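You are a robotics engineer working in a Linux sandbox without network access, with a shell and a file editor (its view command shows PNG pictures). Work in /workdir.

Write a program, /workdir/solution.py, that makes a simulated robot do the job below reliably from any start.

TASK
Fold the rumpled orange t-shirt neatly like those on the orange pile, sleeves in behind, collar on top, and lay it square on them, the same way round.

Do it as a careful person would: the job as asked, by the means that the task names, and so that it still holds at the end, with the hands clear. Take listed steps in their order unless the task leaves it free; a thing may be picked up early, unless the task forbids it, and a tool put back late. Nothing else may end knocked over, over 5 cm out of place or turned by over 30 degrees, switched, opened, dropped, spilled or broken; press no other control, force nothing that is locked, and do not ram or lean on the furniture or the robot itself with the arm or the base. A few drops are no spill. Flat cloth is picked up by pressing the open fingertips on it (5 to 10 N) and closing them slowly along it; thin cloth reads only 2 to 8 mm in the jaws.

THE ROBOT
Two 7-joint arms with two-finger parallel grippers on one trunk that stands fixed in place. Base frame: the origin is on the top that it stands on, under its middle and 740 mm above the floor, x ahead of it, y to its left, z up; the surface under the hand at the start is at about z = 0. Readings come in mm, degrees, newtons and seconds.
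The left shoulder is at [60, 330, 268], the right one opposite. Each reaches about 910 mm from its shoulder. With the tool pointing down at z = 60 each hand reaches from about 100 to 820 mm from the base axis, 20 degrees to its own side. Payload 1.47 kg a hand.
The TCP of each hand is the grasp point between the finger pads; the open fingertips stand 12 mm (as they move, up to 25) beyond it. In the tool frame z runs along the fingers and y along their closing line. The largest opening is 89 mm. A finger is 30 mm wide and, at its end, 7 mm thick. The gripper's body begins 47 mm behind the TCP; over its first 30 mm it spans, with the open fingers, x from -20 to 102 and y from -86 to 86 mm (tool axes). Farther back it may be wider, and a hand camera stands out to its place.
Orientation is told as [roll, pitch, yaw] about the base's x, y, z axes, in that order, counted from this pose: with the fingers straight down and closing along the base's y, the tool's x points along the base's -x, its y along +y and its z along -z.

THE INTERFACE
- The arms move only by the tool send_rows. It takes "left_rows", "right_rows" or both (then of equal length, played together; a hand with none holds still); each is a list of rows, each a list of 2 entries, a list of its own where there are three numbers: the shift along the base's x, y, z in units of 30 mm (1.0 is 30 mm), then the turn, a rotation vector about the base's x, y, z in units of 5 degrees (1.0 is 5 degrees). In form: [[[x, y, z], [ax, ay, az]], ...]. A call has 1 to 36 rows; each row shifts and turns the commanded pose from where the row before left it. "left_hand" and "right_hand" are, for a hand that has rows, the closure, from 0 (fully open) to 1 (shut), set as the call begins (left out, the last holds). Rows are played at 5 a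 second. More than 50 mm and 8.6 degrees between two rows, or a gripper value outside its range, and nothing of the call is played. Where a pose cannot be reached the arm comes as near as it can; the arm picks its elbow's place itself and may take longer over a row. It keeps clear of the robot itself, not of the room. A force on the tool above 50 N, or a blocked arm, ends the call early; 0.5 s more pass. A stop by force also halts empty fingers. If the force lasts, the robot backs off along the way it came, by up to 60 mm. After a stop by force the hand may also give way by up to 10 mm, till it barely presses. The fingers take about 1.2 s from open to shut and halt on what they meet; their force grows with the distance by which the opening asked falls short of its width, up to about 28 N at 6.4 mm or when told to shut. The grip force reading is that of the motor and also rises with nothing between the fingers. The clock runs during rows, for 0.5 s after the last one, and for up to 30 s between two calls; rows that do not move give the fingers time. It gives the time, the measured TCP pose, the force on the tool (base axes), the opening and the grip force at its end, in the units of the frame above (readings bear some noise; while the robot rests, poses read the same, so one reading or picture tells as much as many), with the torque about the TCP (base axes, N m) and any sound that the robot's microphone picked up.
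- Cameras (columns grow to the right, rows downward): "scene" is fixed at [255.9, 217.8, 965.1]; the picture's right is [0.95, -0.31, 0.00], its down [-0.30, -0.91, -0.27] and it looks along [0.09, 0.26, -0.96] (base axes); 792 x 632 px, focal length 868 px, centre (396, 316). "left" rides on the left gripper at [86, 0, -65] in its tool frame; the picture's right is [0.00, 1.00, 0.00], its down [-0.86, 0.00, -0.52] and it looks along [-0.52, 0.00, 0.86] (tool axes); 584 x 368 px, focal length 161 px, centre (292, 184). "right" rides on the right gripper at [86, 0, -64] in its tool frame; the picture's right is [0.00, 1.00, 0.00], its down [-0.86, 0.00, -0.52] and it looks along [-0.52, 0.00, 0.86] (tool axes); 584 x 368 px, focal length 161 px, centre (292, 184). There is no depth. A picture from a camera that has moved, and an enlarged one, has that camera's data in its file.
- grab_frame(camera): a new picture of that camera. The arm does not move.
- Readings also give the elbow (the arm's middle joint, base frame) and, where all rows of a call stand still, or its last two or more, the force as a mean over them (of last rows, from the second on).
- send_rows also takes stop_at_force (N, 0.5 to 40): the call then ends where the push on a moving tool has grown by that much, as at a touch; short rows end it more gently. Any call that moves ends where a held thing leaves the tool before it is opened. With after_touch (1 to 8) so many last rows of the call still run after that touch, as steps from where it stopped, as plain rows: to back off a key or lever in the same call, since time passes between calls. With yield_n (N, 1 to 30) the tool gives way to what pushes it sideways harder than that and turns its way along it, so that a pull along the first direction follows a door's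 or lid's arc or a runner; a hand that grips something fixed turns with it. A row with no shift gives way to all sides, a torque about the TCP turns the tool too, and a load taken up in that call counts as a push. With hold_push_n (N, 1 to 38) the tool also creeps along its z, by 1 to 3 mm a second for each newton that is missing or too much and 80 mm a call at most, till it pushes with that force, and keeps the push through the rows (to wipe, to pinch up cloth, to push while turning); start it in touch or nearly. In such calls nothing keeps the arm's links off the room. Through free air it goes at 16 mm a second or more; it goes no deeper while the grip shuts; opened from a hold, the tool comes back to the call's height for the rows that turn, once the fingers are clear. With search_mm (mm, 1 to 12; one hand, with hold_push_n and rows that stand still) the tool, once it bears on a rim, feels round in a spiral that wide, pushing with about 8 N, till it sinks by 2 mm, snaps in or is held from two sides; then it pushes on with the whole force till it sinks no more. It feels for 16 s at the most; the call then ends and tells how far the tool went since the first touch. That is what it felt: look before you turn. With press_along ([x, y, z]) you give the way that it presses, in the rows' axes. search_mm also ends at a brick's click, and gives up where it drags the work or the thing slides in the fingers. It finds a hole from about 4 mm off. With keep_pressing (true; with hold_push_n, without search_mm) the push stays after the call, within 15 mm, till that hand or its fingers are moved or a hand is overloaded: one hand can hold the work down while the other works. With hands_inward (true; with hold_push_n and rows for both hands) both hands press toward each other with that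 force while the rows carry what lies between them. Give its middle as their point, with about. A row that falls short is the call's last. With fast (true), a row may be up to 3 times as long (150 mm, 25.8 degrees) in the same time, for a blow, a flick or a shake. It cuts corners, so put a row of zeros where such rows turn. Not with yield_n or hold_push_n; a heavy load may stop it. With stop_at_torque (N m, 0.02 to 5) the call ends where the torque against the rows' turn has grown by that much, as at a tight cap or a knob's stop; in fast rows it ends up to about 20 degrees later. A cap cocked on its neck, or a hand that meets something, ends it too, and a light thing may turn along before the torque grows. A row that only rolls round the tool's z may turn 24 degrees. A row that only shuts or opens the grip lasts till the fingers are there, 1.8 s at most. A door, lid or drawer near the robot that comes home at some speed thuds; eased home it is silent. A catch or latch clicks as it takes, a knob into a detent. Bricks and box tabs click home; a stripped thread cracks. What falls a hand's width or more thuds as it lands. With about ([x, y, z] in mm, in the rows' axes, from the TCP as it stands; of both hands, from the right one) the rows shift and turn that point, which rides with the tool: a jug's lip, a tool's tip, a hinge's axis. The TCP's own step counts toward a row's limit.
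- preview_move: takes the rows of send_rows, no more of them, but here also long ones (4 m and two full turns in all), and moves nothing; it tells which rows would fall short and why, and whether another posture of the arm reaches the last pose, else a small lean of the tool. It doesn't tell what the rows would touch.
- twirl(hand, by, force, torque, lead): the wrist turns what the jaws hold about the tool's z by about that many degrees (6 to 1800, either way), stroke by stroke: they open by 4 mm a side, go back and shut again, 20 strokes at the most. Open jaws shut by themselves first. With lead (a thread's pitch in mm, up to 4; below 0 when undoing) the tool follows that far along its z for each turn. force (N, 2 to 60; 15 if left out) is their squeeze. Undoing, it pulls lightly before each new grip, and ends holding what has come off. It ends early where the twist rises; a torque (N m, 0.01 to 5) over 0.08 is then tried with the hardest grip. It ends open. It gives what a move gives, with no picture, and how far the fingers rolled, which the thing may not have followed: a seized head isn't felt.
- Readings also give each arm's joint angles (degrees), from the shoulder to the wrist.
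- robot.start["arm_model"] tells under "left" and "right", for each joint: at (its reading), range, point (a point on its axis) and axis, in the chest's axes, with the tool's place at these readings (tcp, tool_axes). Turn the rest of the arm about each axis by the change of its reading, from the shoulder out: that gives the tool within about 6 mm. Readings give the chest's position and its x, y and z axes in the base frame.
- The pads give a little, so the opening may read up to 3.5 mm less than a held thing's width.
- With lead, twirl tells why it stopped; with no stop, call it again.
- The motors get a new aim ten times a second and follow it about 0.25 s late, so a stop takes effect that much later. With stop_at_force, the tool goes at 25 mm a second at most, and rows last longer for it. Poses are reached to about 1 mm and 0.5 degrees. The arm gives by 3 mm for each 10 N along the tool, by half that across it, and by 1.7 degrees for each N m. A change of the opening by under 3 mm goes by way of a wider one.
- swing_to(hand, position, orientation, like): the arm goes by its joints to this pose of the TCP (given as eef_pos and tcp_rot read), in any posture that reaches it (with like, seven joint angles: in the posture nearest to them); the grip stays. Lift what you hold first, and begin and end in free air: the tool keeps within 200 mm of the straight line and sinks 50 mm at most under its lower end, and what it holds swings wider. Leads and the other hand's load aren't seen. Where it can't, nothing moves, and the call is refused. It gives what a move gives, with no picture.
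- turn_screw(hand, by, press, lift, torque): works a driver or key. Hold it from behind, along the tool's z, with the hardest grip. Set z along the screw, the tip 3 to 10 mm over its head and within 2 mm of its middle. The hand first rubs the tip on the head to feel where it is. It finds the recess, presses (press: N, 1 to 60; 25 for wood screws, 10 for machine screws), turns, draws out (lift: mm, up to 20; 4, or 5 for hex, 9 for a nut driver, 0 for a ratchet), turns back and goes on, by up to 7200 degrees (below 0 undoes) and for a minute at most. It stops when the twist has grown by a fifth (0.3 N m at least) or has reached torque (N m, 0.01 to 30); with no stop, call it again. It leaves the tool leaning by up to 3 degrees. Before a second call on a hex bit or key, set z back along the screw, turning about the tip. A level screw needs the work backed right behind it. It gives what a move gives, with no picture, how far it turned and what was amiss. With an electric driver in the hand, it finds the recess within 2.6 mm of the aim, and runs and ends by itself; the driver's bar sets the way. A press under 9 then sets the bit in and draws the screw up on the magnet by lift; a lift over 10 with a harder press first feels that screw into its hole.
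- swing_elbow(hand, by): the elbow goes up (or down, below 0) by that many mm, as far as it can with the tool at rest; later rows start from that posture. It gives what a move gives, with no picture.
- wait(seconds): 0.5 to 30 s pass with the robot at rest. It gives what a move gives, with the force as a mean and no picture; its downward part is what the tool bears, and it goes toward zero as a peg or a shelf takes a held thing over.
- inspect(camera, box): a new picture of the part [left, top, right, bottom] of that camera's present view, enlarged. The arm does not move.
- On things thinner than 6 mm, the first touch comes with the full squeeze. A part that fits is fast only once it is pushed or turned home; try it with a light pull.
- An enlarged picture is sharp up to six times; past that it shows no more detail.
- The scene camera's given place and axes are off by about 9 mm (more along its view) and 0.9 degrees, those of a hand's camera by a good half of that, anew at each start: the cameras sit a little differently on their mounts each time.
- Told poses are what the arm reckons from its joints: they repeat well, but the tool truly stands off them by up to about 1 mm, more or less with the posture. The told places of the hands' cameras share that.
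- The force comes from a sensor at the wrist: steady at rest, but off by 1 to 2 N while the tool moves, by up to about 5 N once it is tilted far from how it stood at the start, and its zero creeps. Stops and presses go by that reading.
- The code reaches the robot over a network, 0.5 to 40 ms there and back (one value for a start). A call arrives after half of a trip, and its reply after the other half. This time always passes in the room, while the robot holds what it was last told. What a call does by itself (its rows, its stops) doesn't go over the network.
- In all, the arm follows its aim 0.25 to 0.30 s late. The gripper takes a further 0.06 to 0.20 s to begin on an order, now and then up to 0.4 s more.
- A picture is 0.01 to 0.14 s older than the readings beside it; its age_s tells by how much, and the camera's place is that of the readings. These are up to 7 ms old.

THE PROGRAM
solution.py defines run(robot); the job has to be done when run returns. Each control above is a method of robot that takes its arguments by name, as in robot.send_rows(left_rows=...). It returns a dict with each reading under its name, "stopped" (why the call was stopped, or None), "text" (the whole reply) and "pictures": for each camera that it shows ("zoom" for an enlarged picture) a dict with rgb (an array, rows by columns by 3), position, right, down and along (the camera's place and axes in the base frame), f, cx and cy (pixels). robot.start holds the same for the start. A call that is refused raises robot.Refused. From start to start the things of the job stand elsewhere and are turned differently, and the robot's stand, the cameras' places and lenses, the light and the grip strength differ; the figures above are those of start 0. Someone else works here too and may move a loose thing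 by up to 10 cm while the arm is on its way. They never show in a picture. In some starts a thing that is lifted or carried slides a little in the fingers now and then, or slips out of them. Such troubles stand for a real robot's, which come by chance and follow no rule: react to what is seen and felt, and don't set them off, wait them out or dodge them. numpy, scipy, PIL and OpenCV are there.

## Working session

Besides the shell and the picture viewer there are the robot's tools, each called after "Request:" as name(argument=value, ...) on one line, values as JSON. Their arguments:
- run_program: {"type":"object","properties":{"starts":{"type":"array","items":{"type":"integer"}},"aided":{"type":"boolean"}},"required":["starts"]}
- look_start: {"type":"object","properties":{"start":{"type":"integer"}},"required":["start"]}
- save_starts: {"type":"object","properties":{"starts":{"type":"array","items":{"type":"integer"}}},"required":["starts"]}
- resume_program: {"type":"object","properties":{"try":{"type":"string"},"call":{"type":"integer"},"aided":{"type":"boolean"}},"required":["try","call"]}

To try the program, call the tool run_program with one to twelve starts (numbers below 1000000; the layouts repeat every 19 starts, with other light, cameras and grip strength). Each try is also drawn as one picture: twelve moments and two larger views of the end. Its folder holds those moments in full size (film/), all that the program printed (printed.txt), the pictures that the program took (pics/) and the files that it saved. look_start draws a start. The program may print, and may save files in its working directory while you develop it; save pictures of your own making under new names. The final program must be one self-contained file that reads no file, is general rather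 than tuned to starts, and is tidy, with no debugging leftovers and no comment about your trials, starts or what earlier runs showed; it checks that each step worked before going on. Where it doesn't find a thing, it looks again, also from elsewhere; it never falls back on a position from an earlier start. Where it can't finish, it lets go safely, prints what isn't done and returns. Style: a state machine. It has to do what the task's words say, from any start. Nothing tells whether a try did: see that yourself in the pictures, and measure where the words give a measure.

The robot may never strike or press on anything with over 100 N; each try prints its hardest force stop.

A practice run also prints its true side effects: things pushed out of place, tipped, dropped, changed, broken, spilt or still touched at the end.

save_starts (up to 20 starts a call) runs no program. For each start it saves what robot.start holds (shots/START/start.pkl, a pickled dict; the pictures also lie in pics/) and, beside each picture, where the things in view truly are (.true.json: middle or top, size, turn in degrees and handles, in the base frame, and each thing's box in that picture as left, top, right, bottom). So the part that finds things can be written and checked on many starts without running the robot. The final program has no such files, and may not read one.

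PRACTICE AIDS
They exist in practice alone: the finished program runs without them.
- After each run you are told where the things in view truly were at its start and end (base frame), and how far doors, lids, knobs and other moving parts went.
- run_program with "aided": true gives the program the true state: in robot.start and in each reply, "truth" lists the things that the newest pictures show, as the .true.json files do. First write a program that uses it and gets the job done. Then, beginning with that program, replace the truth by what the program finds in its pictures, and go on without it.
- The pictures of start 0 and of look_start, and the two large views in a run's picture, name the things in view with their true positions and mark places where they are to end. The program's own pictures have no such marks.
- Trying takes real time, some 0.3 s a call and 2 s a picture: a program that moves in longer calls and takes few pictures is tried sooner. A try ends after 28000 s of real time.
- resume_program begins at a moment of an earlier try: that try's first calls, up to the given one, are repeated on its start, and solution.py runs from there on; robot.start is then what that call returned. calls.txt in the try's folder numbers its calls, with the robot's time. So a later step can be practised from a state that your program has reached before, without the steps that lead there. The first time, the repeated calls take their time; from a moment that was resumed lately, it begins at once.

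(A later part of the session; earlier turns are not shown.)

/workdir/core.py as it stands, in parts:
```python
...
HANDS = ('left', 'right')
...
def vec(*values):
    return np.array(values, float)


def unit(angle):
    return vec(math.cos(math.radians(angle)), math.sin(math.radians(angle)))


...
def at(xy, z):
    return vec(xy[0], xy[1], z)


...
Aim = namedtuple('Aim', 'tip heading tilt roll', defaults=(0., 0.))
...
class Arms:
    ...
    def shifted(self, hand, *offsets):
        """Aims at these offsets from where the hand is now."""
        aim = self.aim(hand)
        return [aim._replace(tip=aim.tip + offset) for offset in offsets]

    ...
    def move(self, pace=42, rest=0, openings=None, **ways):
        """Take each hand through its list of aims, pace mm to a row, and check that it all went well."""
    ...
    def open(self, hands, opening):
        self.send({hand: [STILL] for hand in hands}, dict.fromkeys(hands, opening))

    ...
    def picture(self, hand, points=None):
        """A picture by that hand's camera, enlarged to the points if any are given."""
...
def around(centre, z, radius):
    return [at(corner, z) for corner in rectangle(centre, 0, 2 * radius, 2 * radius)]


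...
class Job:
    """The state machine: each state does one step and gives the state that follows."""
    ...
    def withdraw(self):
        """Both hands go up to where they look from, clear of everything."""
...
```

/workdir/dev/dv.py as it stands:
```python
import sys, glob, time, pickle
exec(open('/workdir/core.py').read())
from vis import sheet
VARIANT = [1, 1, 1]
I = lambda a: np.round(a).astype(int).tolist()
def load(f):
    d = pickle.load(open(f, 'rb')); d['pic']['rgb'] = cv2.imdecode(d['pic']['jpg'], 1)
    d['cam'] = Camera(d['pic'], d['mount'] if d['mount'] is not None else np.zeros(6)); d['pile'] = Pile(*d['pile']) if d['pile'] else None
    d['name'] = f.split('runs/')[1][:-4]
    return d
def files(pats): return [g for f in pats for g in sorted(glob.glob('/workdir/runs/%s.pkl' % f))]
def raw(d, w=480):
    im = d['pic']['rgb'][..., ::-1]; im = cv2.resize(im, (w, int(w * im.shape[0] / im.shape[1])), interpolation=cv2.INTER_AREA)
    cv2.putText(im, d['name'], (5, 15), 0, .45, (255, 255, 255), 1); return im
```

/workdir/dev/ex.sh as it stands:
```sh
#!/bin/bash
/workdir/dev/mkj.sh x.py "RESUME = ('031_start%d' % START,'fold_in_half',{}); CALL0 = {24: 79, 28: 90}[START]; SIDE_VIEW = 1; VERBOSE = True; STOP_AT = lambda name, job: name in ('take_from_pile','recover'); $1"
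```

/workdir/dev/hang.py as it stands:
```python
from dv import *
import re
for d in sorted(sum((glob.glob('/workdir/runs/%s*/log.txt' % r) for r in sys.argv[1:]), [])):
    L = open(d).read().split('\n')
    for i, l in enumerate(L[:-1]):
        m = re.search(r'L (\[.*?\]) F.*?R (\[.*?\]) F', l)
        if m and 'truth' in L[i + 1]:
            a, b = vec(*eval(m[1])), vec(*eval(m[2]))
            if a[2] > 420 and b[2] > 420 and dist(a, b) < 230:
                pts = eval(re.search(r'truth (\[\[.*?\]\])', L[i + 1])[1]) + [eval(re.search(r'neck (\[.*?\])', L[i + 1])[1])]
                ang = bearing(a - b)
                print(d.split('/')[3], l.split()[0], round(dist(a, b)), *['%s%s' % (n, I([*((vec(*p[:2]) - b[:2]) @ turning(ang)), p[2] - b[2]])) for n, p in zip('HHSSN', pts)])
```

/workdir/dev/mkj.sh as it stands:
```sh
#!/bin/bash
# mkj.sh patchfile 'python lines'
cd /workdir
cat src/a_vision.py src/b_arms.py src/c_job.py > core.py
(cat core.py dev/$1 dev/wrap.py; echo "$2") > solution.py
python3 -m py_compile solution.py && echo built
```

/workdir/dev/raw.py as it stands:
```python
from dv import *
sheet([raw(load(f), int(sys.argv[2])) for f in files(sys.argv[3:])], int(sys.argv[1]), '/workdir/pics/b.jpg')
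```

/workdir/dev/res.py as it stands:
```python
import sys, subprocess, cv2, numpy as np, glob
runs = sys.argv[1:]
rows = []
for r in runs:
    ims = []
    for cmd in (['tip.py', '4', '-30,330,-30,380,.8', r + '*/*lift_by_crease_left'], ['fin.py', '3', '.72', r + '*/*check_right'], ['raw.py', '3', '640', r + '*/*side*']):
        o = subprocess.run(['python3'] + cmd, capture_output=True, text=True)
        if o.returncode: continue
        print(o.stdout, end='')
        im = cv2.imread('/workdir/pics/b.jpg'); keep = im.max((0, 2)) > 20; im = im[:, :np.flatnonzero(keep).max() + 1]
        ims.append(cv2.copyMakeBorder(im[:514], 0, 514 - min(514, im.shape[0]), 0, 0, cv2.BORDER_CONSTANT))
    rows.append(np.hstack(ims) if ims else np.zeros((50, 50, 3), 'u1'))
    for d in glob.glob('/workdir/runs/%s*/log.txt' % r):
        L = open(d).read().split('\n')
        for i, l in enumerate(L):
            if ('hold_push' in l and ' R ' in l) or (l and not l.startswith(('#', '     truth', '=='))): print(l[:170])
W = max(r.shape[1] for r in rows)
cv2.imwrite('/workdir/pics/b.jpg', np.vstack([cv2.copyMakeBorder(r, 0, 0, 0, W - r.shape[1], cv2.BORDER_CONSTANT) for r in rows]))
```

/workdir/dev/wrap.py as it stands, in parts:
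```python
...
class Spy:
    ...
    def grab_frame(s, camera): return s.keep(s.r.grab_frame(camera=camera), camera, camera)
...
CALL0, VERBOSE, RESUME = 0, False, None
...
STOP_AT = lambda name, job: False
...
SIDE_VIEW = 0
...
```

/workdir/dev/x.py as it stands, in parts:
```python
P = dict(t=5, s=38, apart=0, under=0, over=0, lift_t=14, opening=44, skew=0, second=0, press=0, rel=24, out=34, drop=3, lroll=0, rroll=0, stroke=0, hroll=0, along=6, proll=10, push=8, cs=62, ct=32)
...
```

View /workdir/pics/b.jpg

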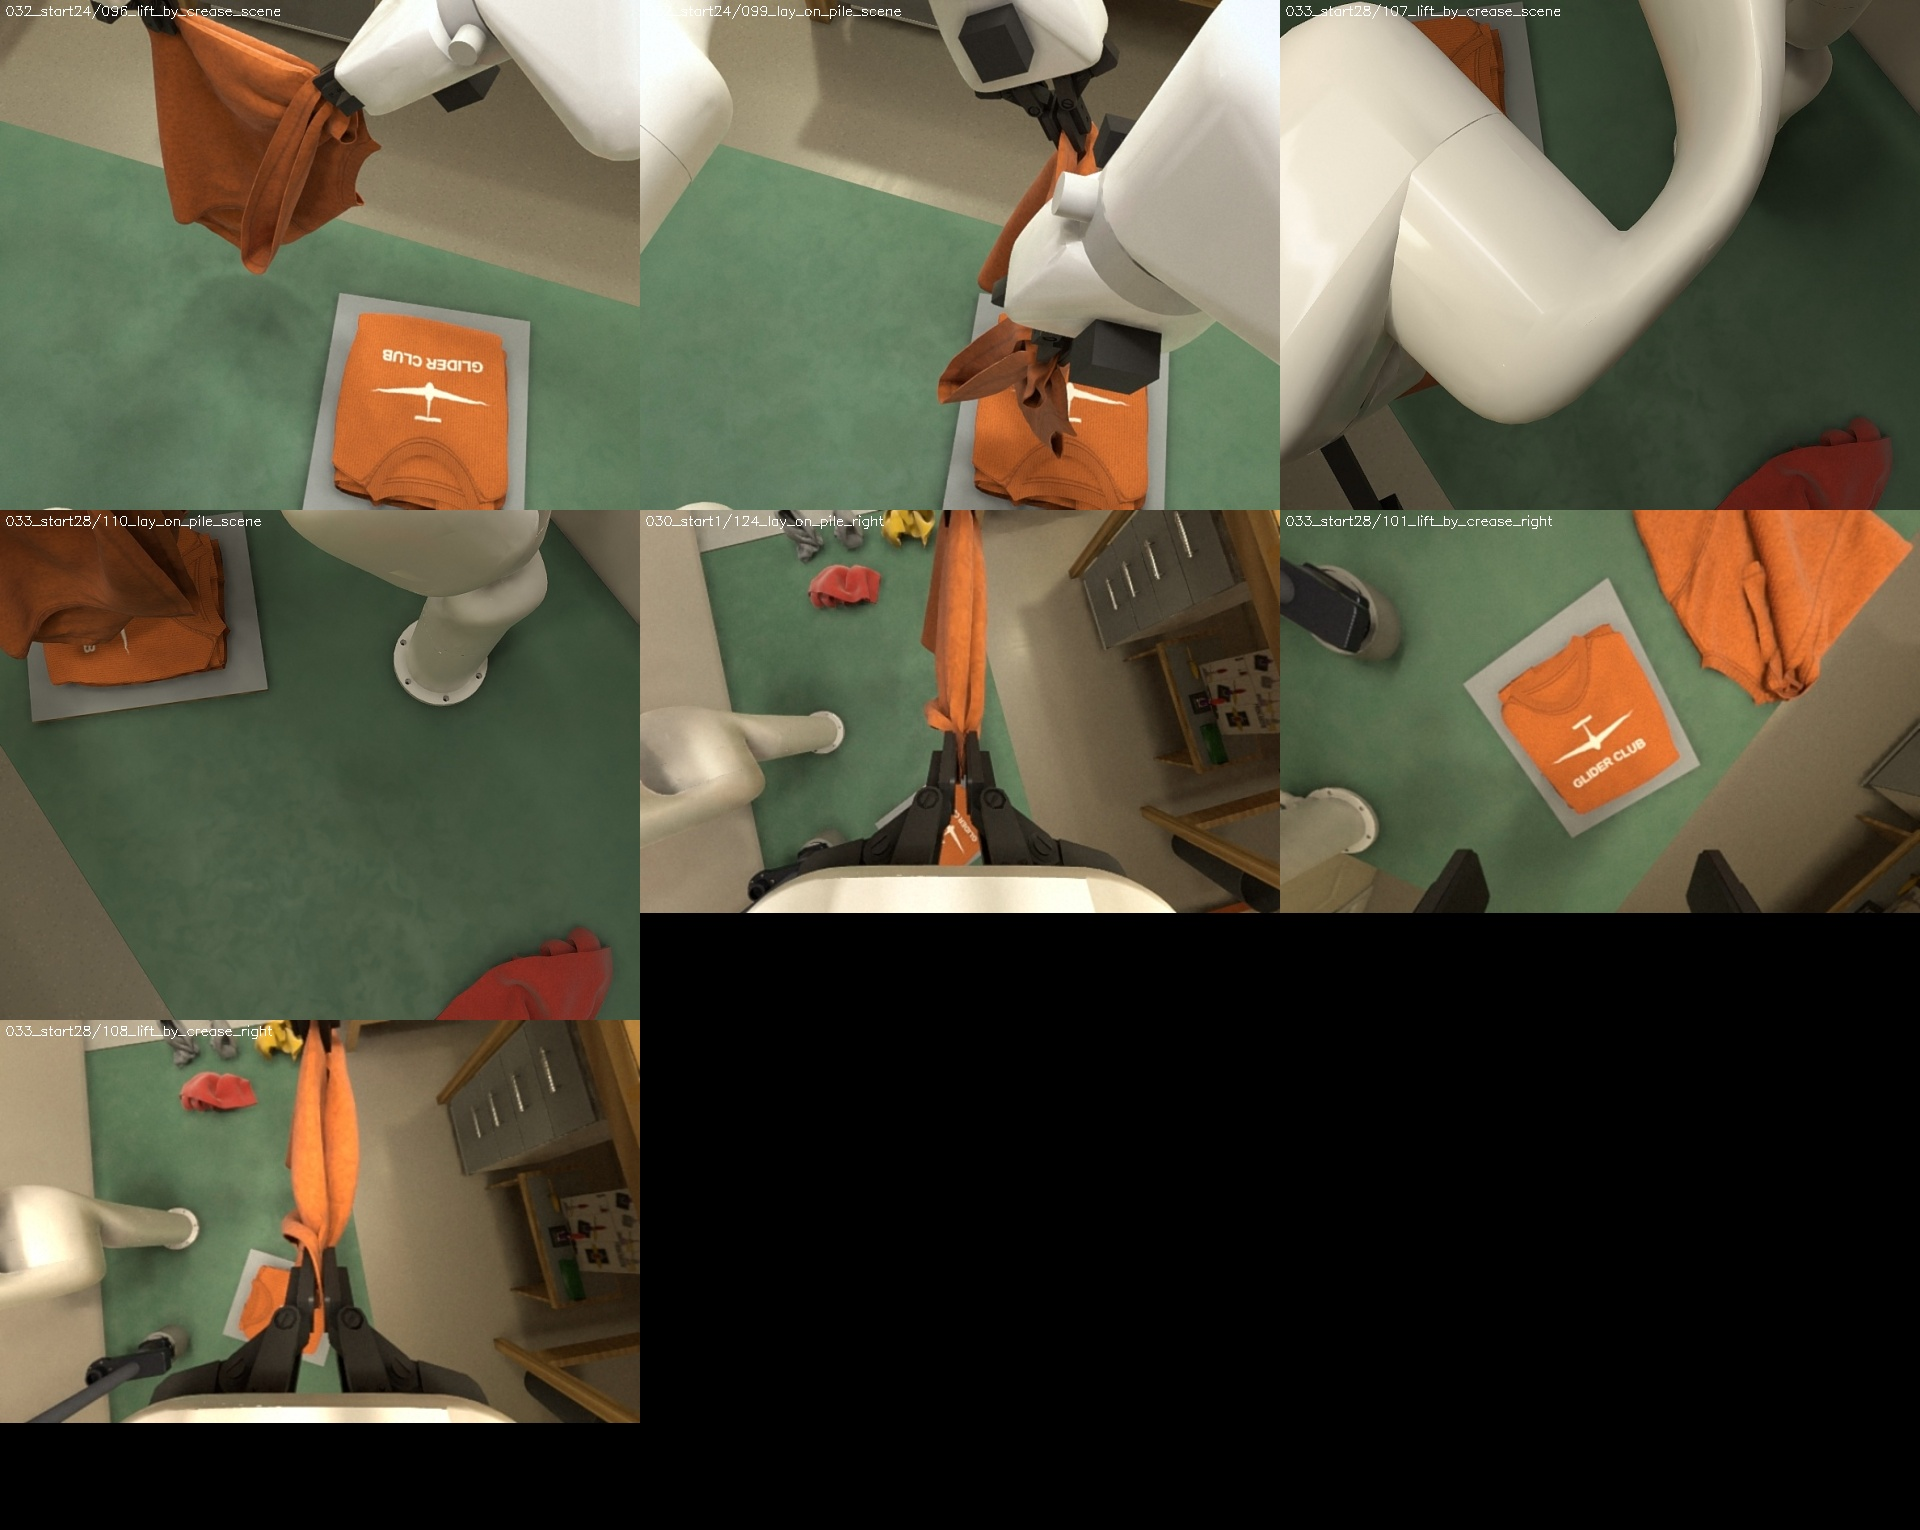

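```bash
cd /workdir/dev; ./ex.sh "P.update(t=13, s=22, apart=8, over=2, under=-3, hroll=30, lift_t=15, opening=46, along=3, skew=2); OVER = ((0, 140), (52, 90), (88, 30))"
```

```text
built
```

Request:
resume_program(try="031_start24", call=79, aided=true)

```text
start 24: the program ran to its end; ended at 246 s after 29 calls; force stops 0; side effects: none; picture: runs/041_start24/film.png
truly, at the start (base frame, mm): orange t-shirt middle [392.0, 481.0, 35.0], its own corners (two of the hem, then the upper outer ends) [[397.0, 562.0, 2.0], [415.0, 486.0, 1.0], [294.0, 464.0, 1.0], [465.0, 542.0, 3.0]], the middle of its top edge [339.0, 390.0, 2.0], 17% lying open; folded orange t-shirt middle [358.0, 83.0, 40.0], turned 101.0 degrees; folded orange t-shirt middle [347.0, 71.0, 19.0], turned 98.0 degrees; shirt board middle [353.0, 80.0, 5.0], turned 99.0 degrees
truly, at the end (base frame, mm): orange t-shirt middle [362.0, 85.0, 62.0], its own corners (two of the hem, then the upper outer ends) [[262.0, 32.0, 52.0], [235.0, 110.0, 52.0], [335.0, 35.0, 65.0], [351.0, 116.0, 51.0]], the middle of its top edge [245.0, 56.0, 54.0], 29% lying open; folded orange t-shirt middle [358.0, 83.0, 40.0], turned 101.0 degrees; folded orange t-shirt middle [347.0, 71.0, 19.0], turned 98.0 degrees; shirt board middle [353.0, 80.0, 5.0], turned 99.0 degrees
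```

Request:
resume_program(try="031_start28", call=90, aided=true)

```text
start 28: the program ran to its end; ended at 280 s after 35 calls; force stops 0; side effects: none; picture: runs/042_start28/film.png
truly, at the start (base frame, mm): orange t-shirt middle [392.0, 481.0, 35.0], its own corners (two of the hem, then the upper outer ends) [[397.0, 562.0, 2.0], [415.0, 486.0, 1.0], [294.0, 464.0, 1.0], [465.0, 542.0, 3.0]], the middle of its top edge [339.0, 390.0, 2.0], 17% lying open; folded orange t-shirt middle [360.0, 47.0, 40.0], turned 65.0 degrees; folded orange t-shirt middle [350.0, 42.0, 19.0], turned 62.0 degrees; shirt board middle [354.0, 47.0, 5.0], turned 64.0 degrees
truly, at the end (base frame, mm): orange t-shirt middle [364.0, 40.0, 63.0], its own corners (two of the hem, then the upper outer ends) [[231.0, 39.0, 55.0], [275.0, 148.0, 50.0], [306.0, -2.0, 66.0], [366.0, 73.0, 51.0]], the middle of its top edge [255.0, 95.0, 54.0], 29% lying open; folded orange t-shirt middle [360.0, 47.0, 40.0], turned 65.0 degrees; folded orange t-shirt middle [350.0, 42.0, 19.0], turned 62.0 degrees; shirt board middle [354.0, 47.0, 5.0], turned 64.0 degrees
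```

```bash
cd /workdir/dev; python3 res.py 041 042; python3 hang.py 041 042
```

```text
041_start24/102_check_right pile est [1, -3] -1.5 48  H[-104, -32, 52] H[-116, 50, 52] S[-32, -43, 65] S[-1, 34, 51] N[-116, -5, 54] box [[122, -93], [108, 106], [-102, 123], [-113, -96]] top 87
   strip angle 89.9 wav 1.2 collar 102.0 miss 2.8 ends [20, 492] widths [305, 356, 283, 276, 275, 278]
   strip angle 87.7 wav 1.1 collar 101.8 miss 2.6 ends [15, 244] widths [307, 359, 241, 0, 0, 0]
#93 103r 206.8s | L [592, 450, 26] F[-2.0, 0.1, 8.3] w46.8 ex282 | R [584, 261, 30] F[-1.1, -1.1, 8.1] w47.2 ex317 hold_push_n
#94 171r 212.4s | L [592, 450, 33] F[-1.4, 0.6, 7.2] w7.6 ex279 | R [585, 261, 35] F[1.0, 1.7, 7.9] w6.4 ex316 hold_push_n
   score 0.97 shift [-12.  -5.] turn 4.5 body [105. 119.] reach [110. 122.] ends [132. 128.]
   PASSED
The shirt lies folded on the pile.
042_start28/113_check_right pile est [-1, -6] -0.8 51  H[-114, -62, 55] H[-120, 56, 50] S[-28, -67, 66] S[-6, 26, 51] N[-115, -1, 54] box [[104, 97], [-104, 114], [-106, -107], [121, -99]] top 88
   strip angle 93.8 wav 1.4 collar 98.5 miss 3.2 ends [25, 506] widths [288, 349, 283, 273, 277, 280]
   strip angle 93.2 wav 0.7 collar 90.3 miss 3.0 ends [10, 241] widths [293, 349, 285, 191, 0, 0]
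#104 85r 237.6s | L [586, 434, 27] F[-2.8, 0.7, 8.2] w46.4 ex273 | R [594, 249, 27] F[-1.1, -1.8, 8.1] w46.4 ex326 hold_push_n
#105 103r 239.9s | L [586, 434, 32] F[-1.9, 0.3, 8.5] w7.7 ex270 | R [593, 251, 32] F[-0.6, 2.6, 7.8] w6.5 ex326 hold_push_n
   score 0.94 shift [-8.  7.] turn 1.5 body [104. 106.] reach [108. 123.] ends [127. 126.]
check: something sticks out
stopping
The shirt lies folded on the pile.
041_start24 #95 190 H[12, 63, -271] H[-11, 25, -71] S[79, -5, -157] S[107, 2, -385] N[-15, 1, -128]
041_start24 #96 180 H[-16, 53, -267] H[-25, 32, -62] S[57, -3, -152] S[78, -1, -382] N[-34, -3, -120]
042_start28 #106 188 H[-5, 34, -237] H[-21, 20, -59] S[79, -1, -177] S[108, 4, -369] N[-16, 4, -113]
042_start28 #107 180 H[-19, 57, -237] H[-39, 14, -51] S[58, -1, -176] S[83, -7, -371] N[-29, -4, -108]
```

View /workdir/pics/b.jpg

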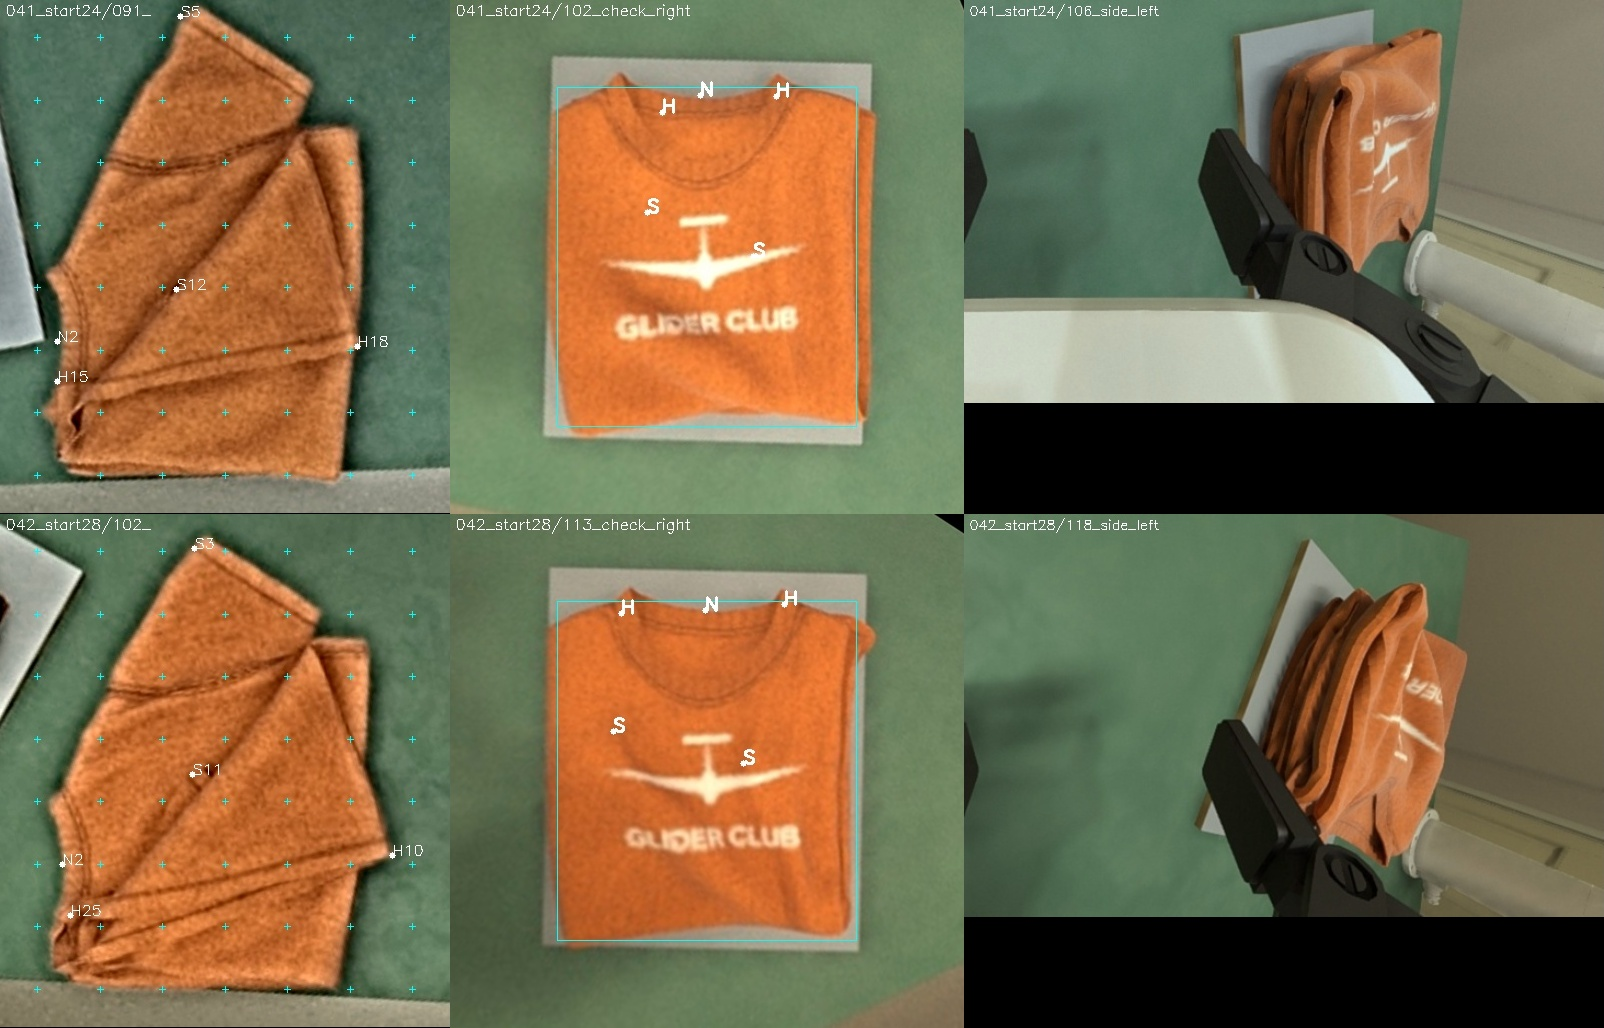

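```bash
cd /workdir/dev; sed -n '/== lay_on_pile/,/== check/p' ../runs/042_start28/log.txt | cut -c1-170; tail -15 ../runs/042_start28/calls.txt | cut -c1-120
cat >> x.py <<'EOF'
def let_go(self):
    arms = self.arms
    away, along = unit(self.pile.angle + 90), unit(self.pile.angle)
    arms.shut = set(HANDS)
    if P.get('snap'): arms.robot.grab_frame(camera='scene')
    if P.get('lower'): arms.move(pace=10, **{hand: arms.shifted(hand, at(P['lower'][0] * away, P['lower'][1])) for hand in HANDS})
    arms.open(HANDS, P['rel'])
    arms.move(pace=20, **{hand: arms.shifted(hand, *(at(q * away + s * along * side, z) for q, s, z in P['exit'])) for hand, side in zip(HANDS, (1, -1))})
    if P.get('nudge'):
        pile = self.pile
        arms.move(left=[Aim(vec(400, 330, 330), 30)]); self.withdraw()
        arms.robot.state = 'before_check'; arms.picture('right', around(pile.centre, pile.top, 240))
        aim = lambda s, q, z: Aim(at(pile.centre + s * along + q * away, pile.top + z), pile.angle)
        arms.move(right=[aim(-95, 150, 80), aim(-95, 150, -4)], openings={'right': 8})
        arms.move(pace=10, right=[aim(-95, P['nudge'], 2), aim(-95, 140, 4), aim(-95, 140, 80)])
    return self.check
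Job.let_go = let_go
EOF
cat > ex2.sh <<'EOF'
#!/bin/bash
/workdir/dev/mkj.sh x.py "RESUME = ('042_start28','let_go',{}); CALL0 = 108; SIDE_VIEW = 0; VERBOSE = True; STOP_AT = lambda name, job: name in ('take_from_pile','recover'); $1"
EOF
chmod +x ex2.sh; ./ex2.sh "P.update(rel=30, exit=[(12, 0, 12), (18, 0, 80)], nudge=108)"
```

```text
== lay_on_pile (after call 106)
#107 153r 248.1s | L [476, 59, 471] F[-2.9, 1.7, -1.5] w6.5 ex170 | R [308, 124, 474] F[2.9, -1.0, -0.6] w5.6 ex107 
     truth [[311, 184, 237], [277, 151, 423], [362, 102, 298], [383, 88, 103]] neck [280, 131, 366] 0.1 top 476.0
#108 202r 255.8s | L [482, 82, 101] F[-2.4, 0.6, -1.0] w6.5 ex203 | R [311, 138, 103] F[1.8, -0.4, 0.2] w5.6 ex152 
     truth [[231, 39, 55], [273, 150, 52], [306, -1, 66], [366, 73, 51]] neck [252, 95, 53] 0.26 top 104.0
#109 210r 257.2s | L [482, 82, 101] F[-0.9, 0.5, -0.7] w24.5 ex203 | R [311, 138, 103] F[0.1, 0.3, -0.5] w23.6 ex152 
     truth [[231, 39, 55], [274, 147, 50], [306, -2, 66], [366, 73, 51]] neck [253, 94, 53] 0.26 top 104.0
#110 217r 259.8s | L [500, 118, 181] F[-0.6, 0.4, -0.6] w24.5 ex186 | R [329, 173, 182] F[0.2, 0.0, -0.5] w23.6 ex145 
     truth [[231, 39, 55], [275, 148, 50], [306, -2, 66], [366, 73, 51]] neck [255, 95, 54] 0.29 top 88.0
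== check (after call 110)
111 261.9 s send_rows
112 266.6 s send_rows
113 266.6 s inspect
114 269.7 s send_rows
115 270.7 s swing_elbow
116 271.6 s send_rows
117 272.6 s send_rows
118 272.6 s inspect
119 274.0 s swing_elbow
120 276.4 s send_rows
121 278.6 s send_rows
122 279.6 s send_rows
123 279.6 s inspect
124 279.7 s inspect
125 279.8 s grab_frame
built
```

Request:
resume_program(try="042_start28", call=108, aided=true)

```text
start 28: the program ran to its end; ended at 283 s after 10 calls; force stops 0; side effects: none; picture: runs/043_start28/film.png
truly, at the start (base frame, mm): orange t-shirt middle [392.0, 481.0, 35.0], its own corners (two of the hem, then the upper outer ends) [[397.0, 562.0, 2.0], [415.0, 486.0, 1.0], [294.0, 464.0, 1.0], [465.0, 542.0, 3.0]], the middle of its top edge [339.0, 390.0, 2.0], 17% lying open; folded orange t-shirt middle [360.0, 47.0, 40.0], turned 65.0 degrees; folded orange t-shirt middle [350.0, 42.0, 19.0], turned 62.0 degrees; shirt board middle [354.0, 47.0, 5.0], turned 64.0 degrees
truly, at the end (base frame, mm): orange t-shirt middle [363.0, 35.0, 63.0], its own corners (two of the hem, then the upper outer ends) [[232.0, 30.0, 55.0], [270.0, 138.0, 50.0], [307.0, -9.0, 66.0], [364.0, 68.0, 51.0]], the middle of its top edge [253.0, 86.0, 53.0], 28% lying open; folded orange t-shirt middle [359.0, 42.0, 40.0], turned 67.0 degrees; folded orange t-shirt middle [349.0, 41.0, 19.0], turned 63.0 degrees; shirt board middle [354.0, 47.0, 5.0], turned 64.0 degrees
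```

```bash
cd /workdir/dev; python3 fin.py 3 .72 '042*/*check_right' '043*/*check_right'; grep -v truth ../runs/043_start28/log.txt | cut -c1-150
```

```text
042_start28/113_check_right pile est [-1, -6] -0.8 51  H[-114, -62, 55] H[-120, 56, 50] S[-28, -67, 66] S[-6, 26, 51] N[-115, -1, 54] box [[104, 97], [-104, 114], [-106, -107], [121, -99]] top 88
043_start28/113_before_check_right pile est [-2, -1] -2.8 51  H[-117, -53, 55] H[-119, 65, 50] S[-32, -61, 66] S[-6, 31, 51] N[-117, 8, 53] box [[106, 97], [-94, 130], [-111, -98], [117, -98]] top 89
043_start28/118_check_right pile est [-2, -1] -2.8 51  H[-112, -61, 55] H[-119, 54, 50] S[-28, -67, 66] S[-6, 26, 51] N[-115, -1, 53] box [[104, 96], [-114, 102], [-106, -106], [122, -98]] top 89
#109 10r 257.3s | L [482, 82, 101] F[-0.8, 0.5, -0.6] w30.4 ex204 | R [311, 138, 103] F[0.2, 0.4, -0.5] w29.6 ex152 
#110 18r 259.7s | L [490, 98, 180] F[-0.6, 0.5, -0.8] w30.4 ex181 | R [319, 154, 183] F[0.2, 0.2, -0.4] w29.6 ex130 
#111 20r 261.9s | L [400, 331, 353] F[-0.6, 0.0, -0.1] w30.4 ex-25 
#112 23r 266.5s | L [440, 499, 590] F[0.0, -0.2, 0.1] w88.7 ex34 | R [382, 2, 346] F[0.2, 0.2, -0.3] w88.7 ex72 
#113 picture 113_before_check_right
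#114 28r 271.5s | R [336, 218, 71] F[-0.1, 0.5, -0.1] w8.0 ex205 
#115 40r 275.5s | R [332, 210, 152] F[-0.2, 0.2, -0.5] w8.0 ex186 
== check (after call 115)
#116 42r 278.3s | L [400, 330, 354] F[-0.3, 0.0, -0.3] w88.7 ex-25 
#117 45r 282.9s | L [440, 500, 590] F[0.0, -0.4, -0.1] w88.7 ex35 | R [381, 1, 346] F[-0.1, 0.1, -0.3] w88.7 ex69 
#118 picture 118_check_right
   score 0.94 shift [-6.  7.] turn 4.5 body [109. 100.] reach [116. 106.] ends [127. 132.]
   PASSED
The shirt lies folded on the pile.
```

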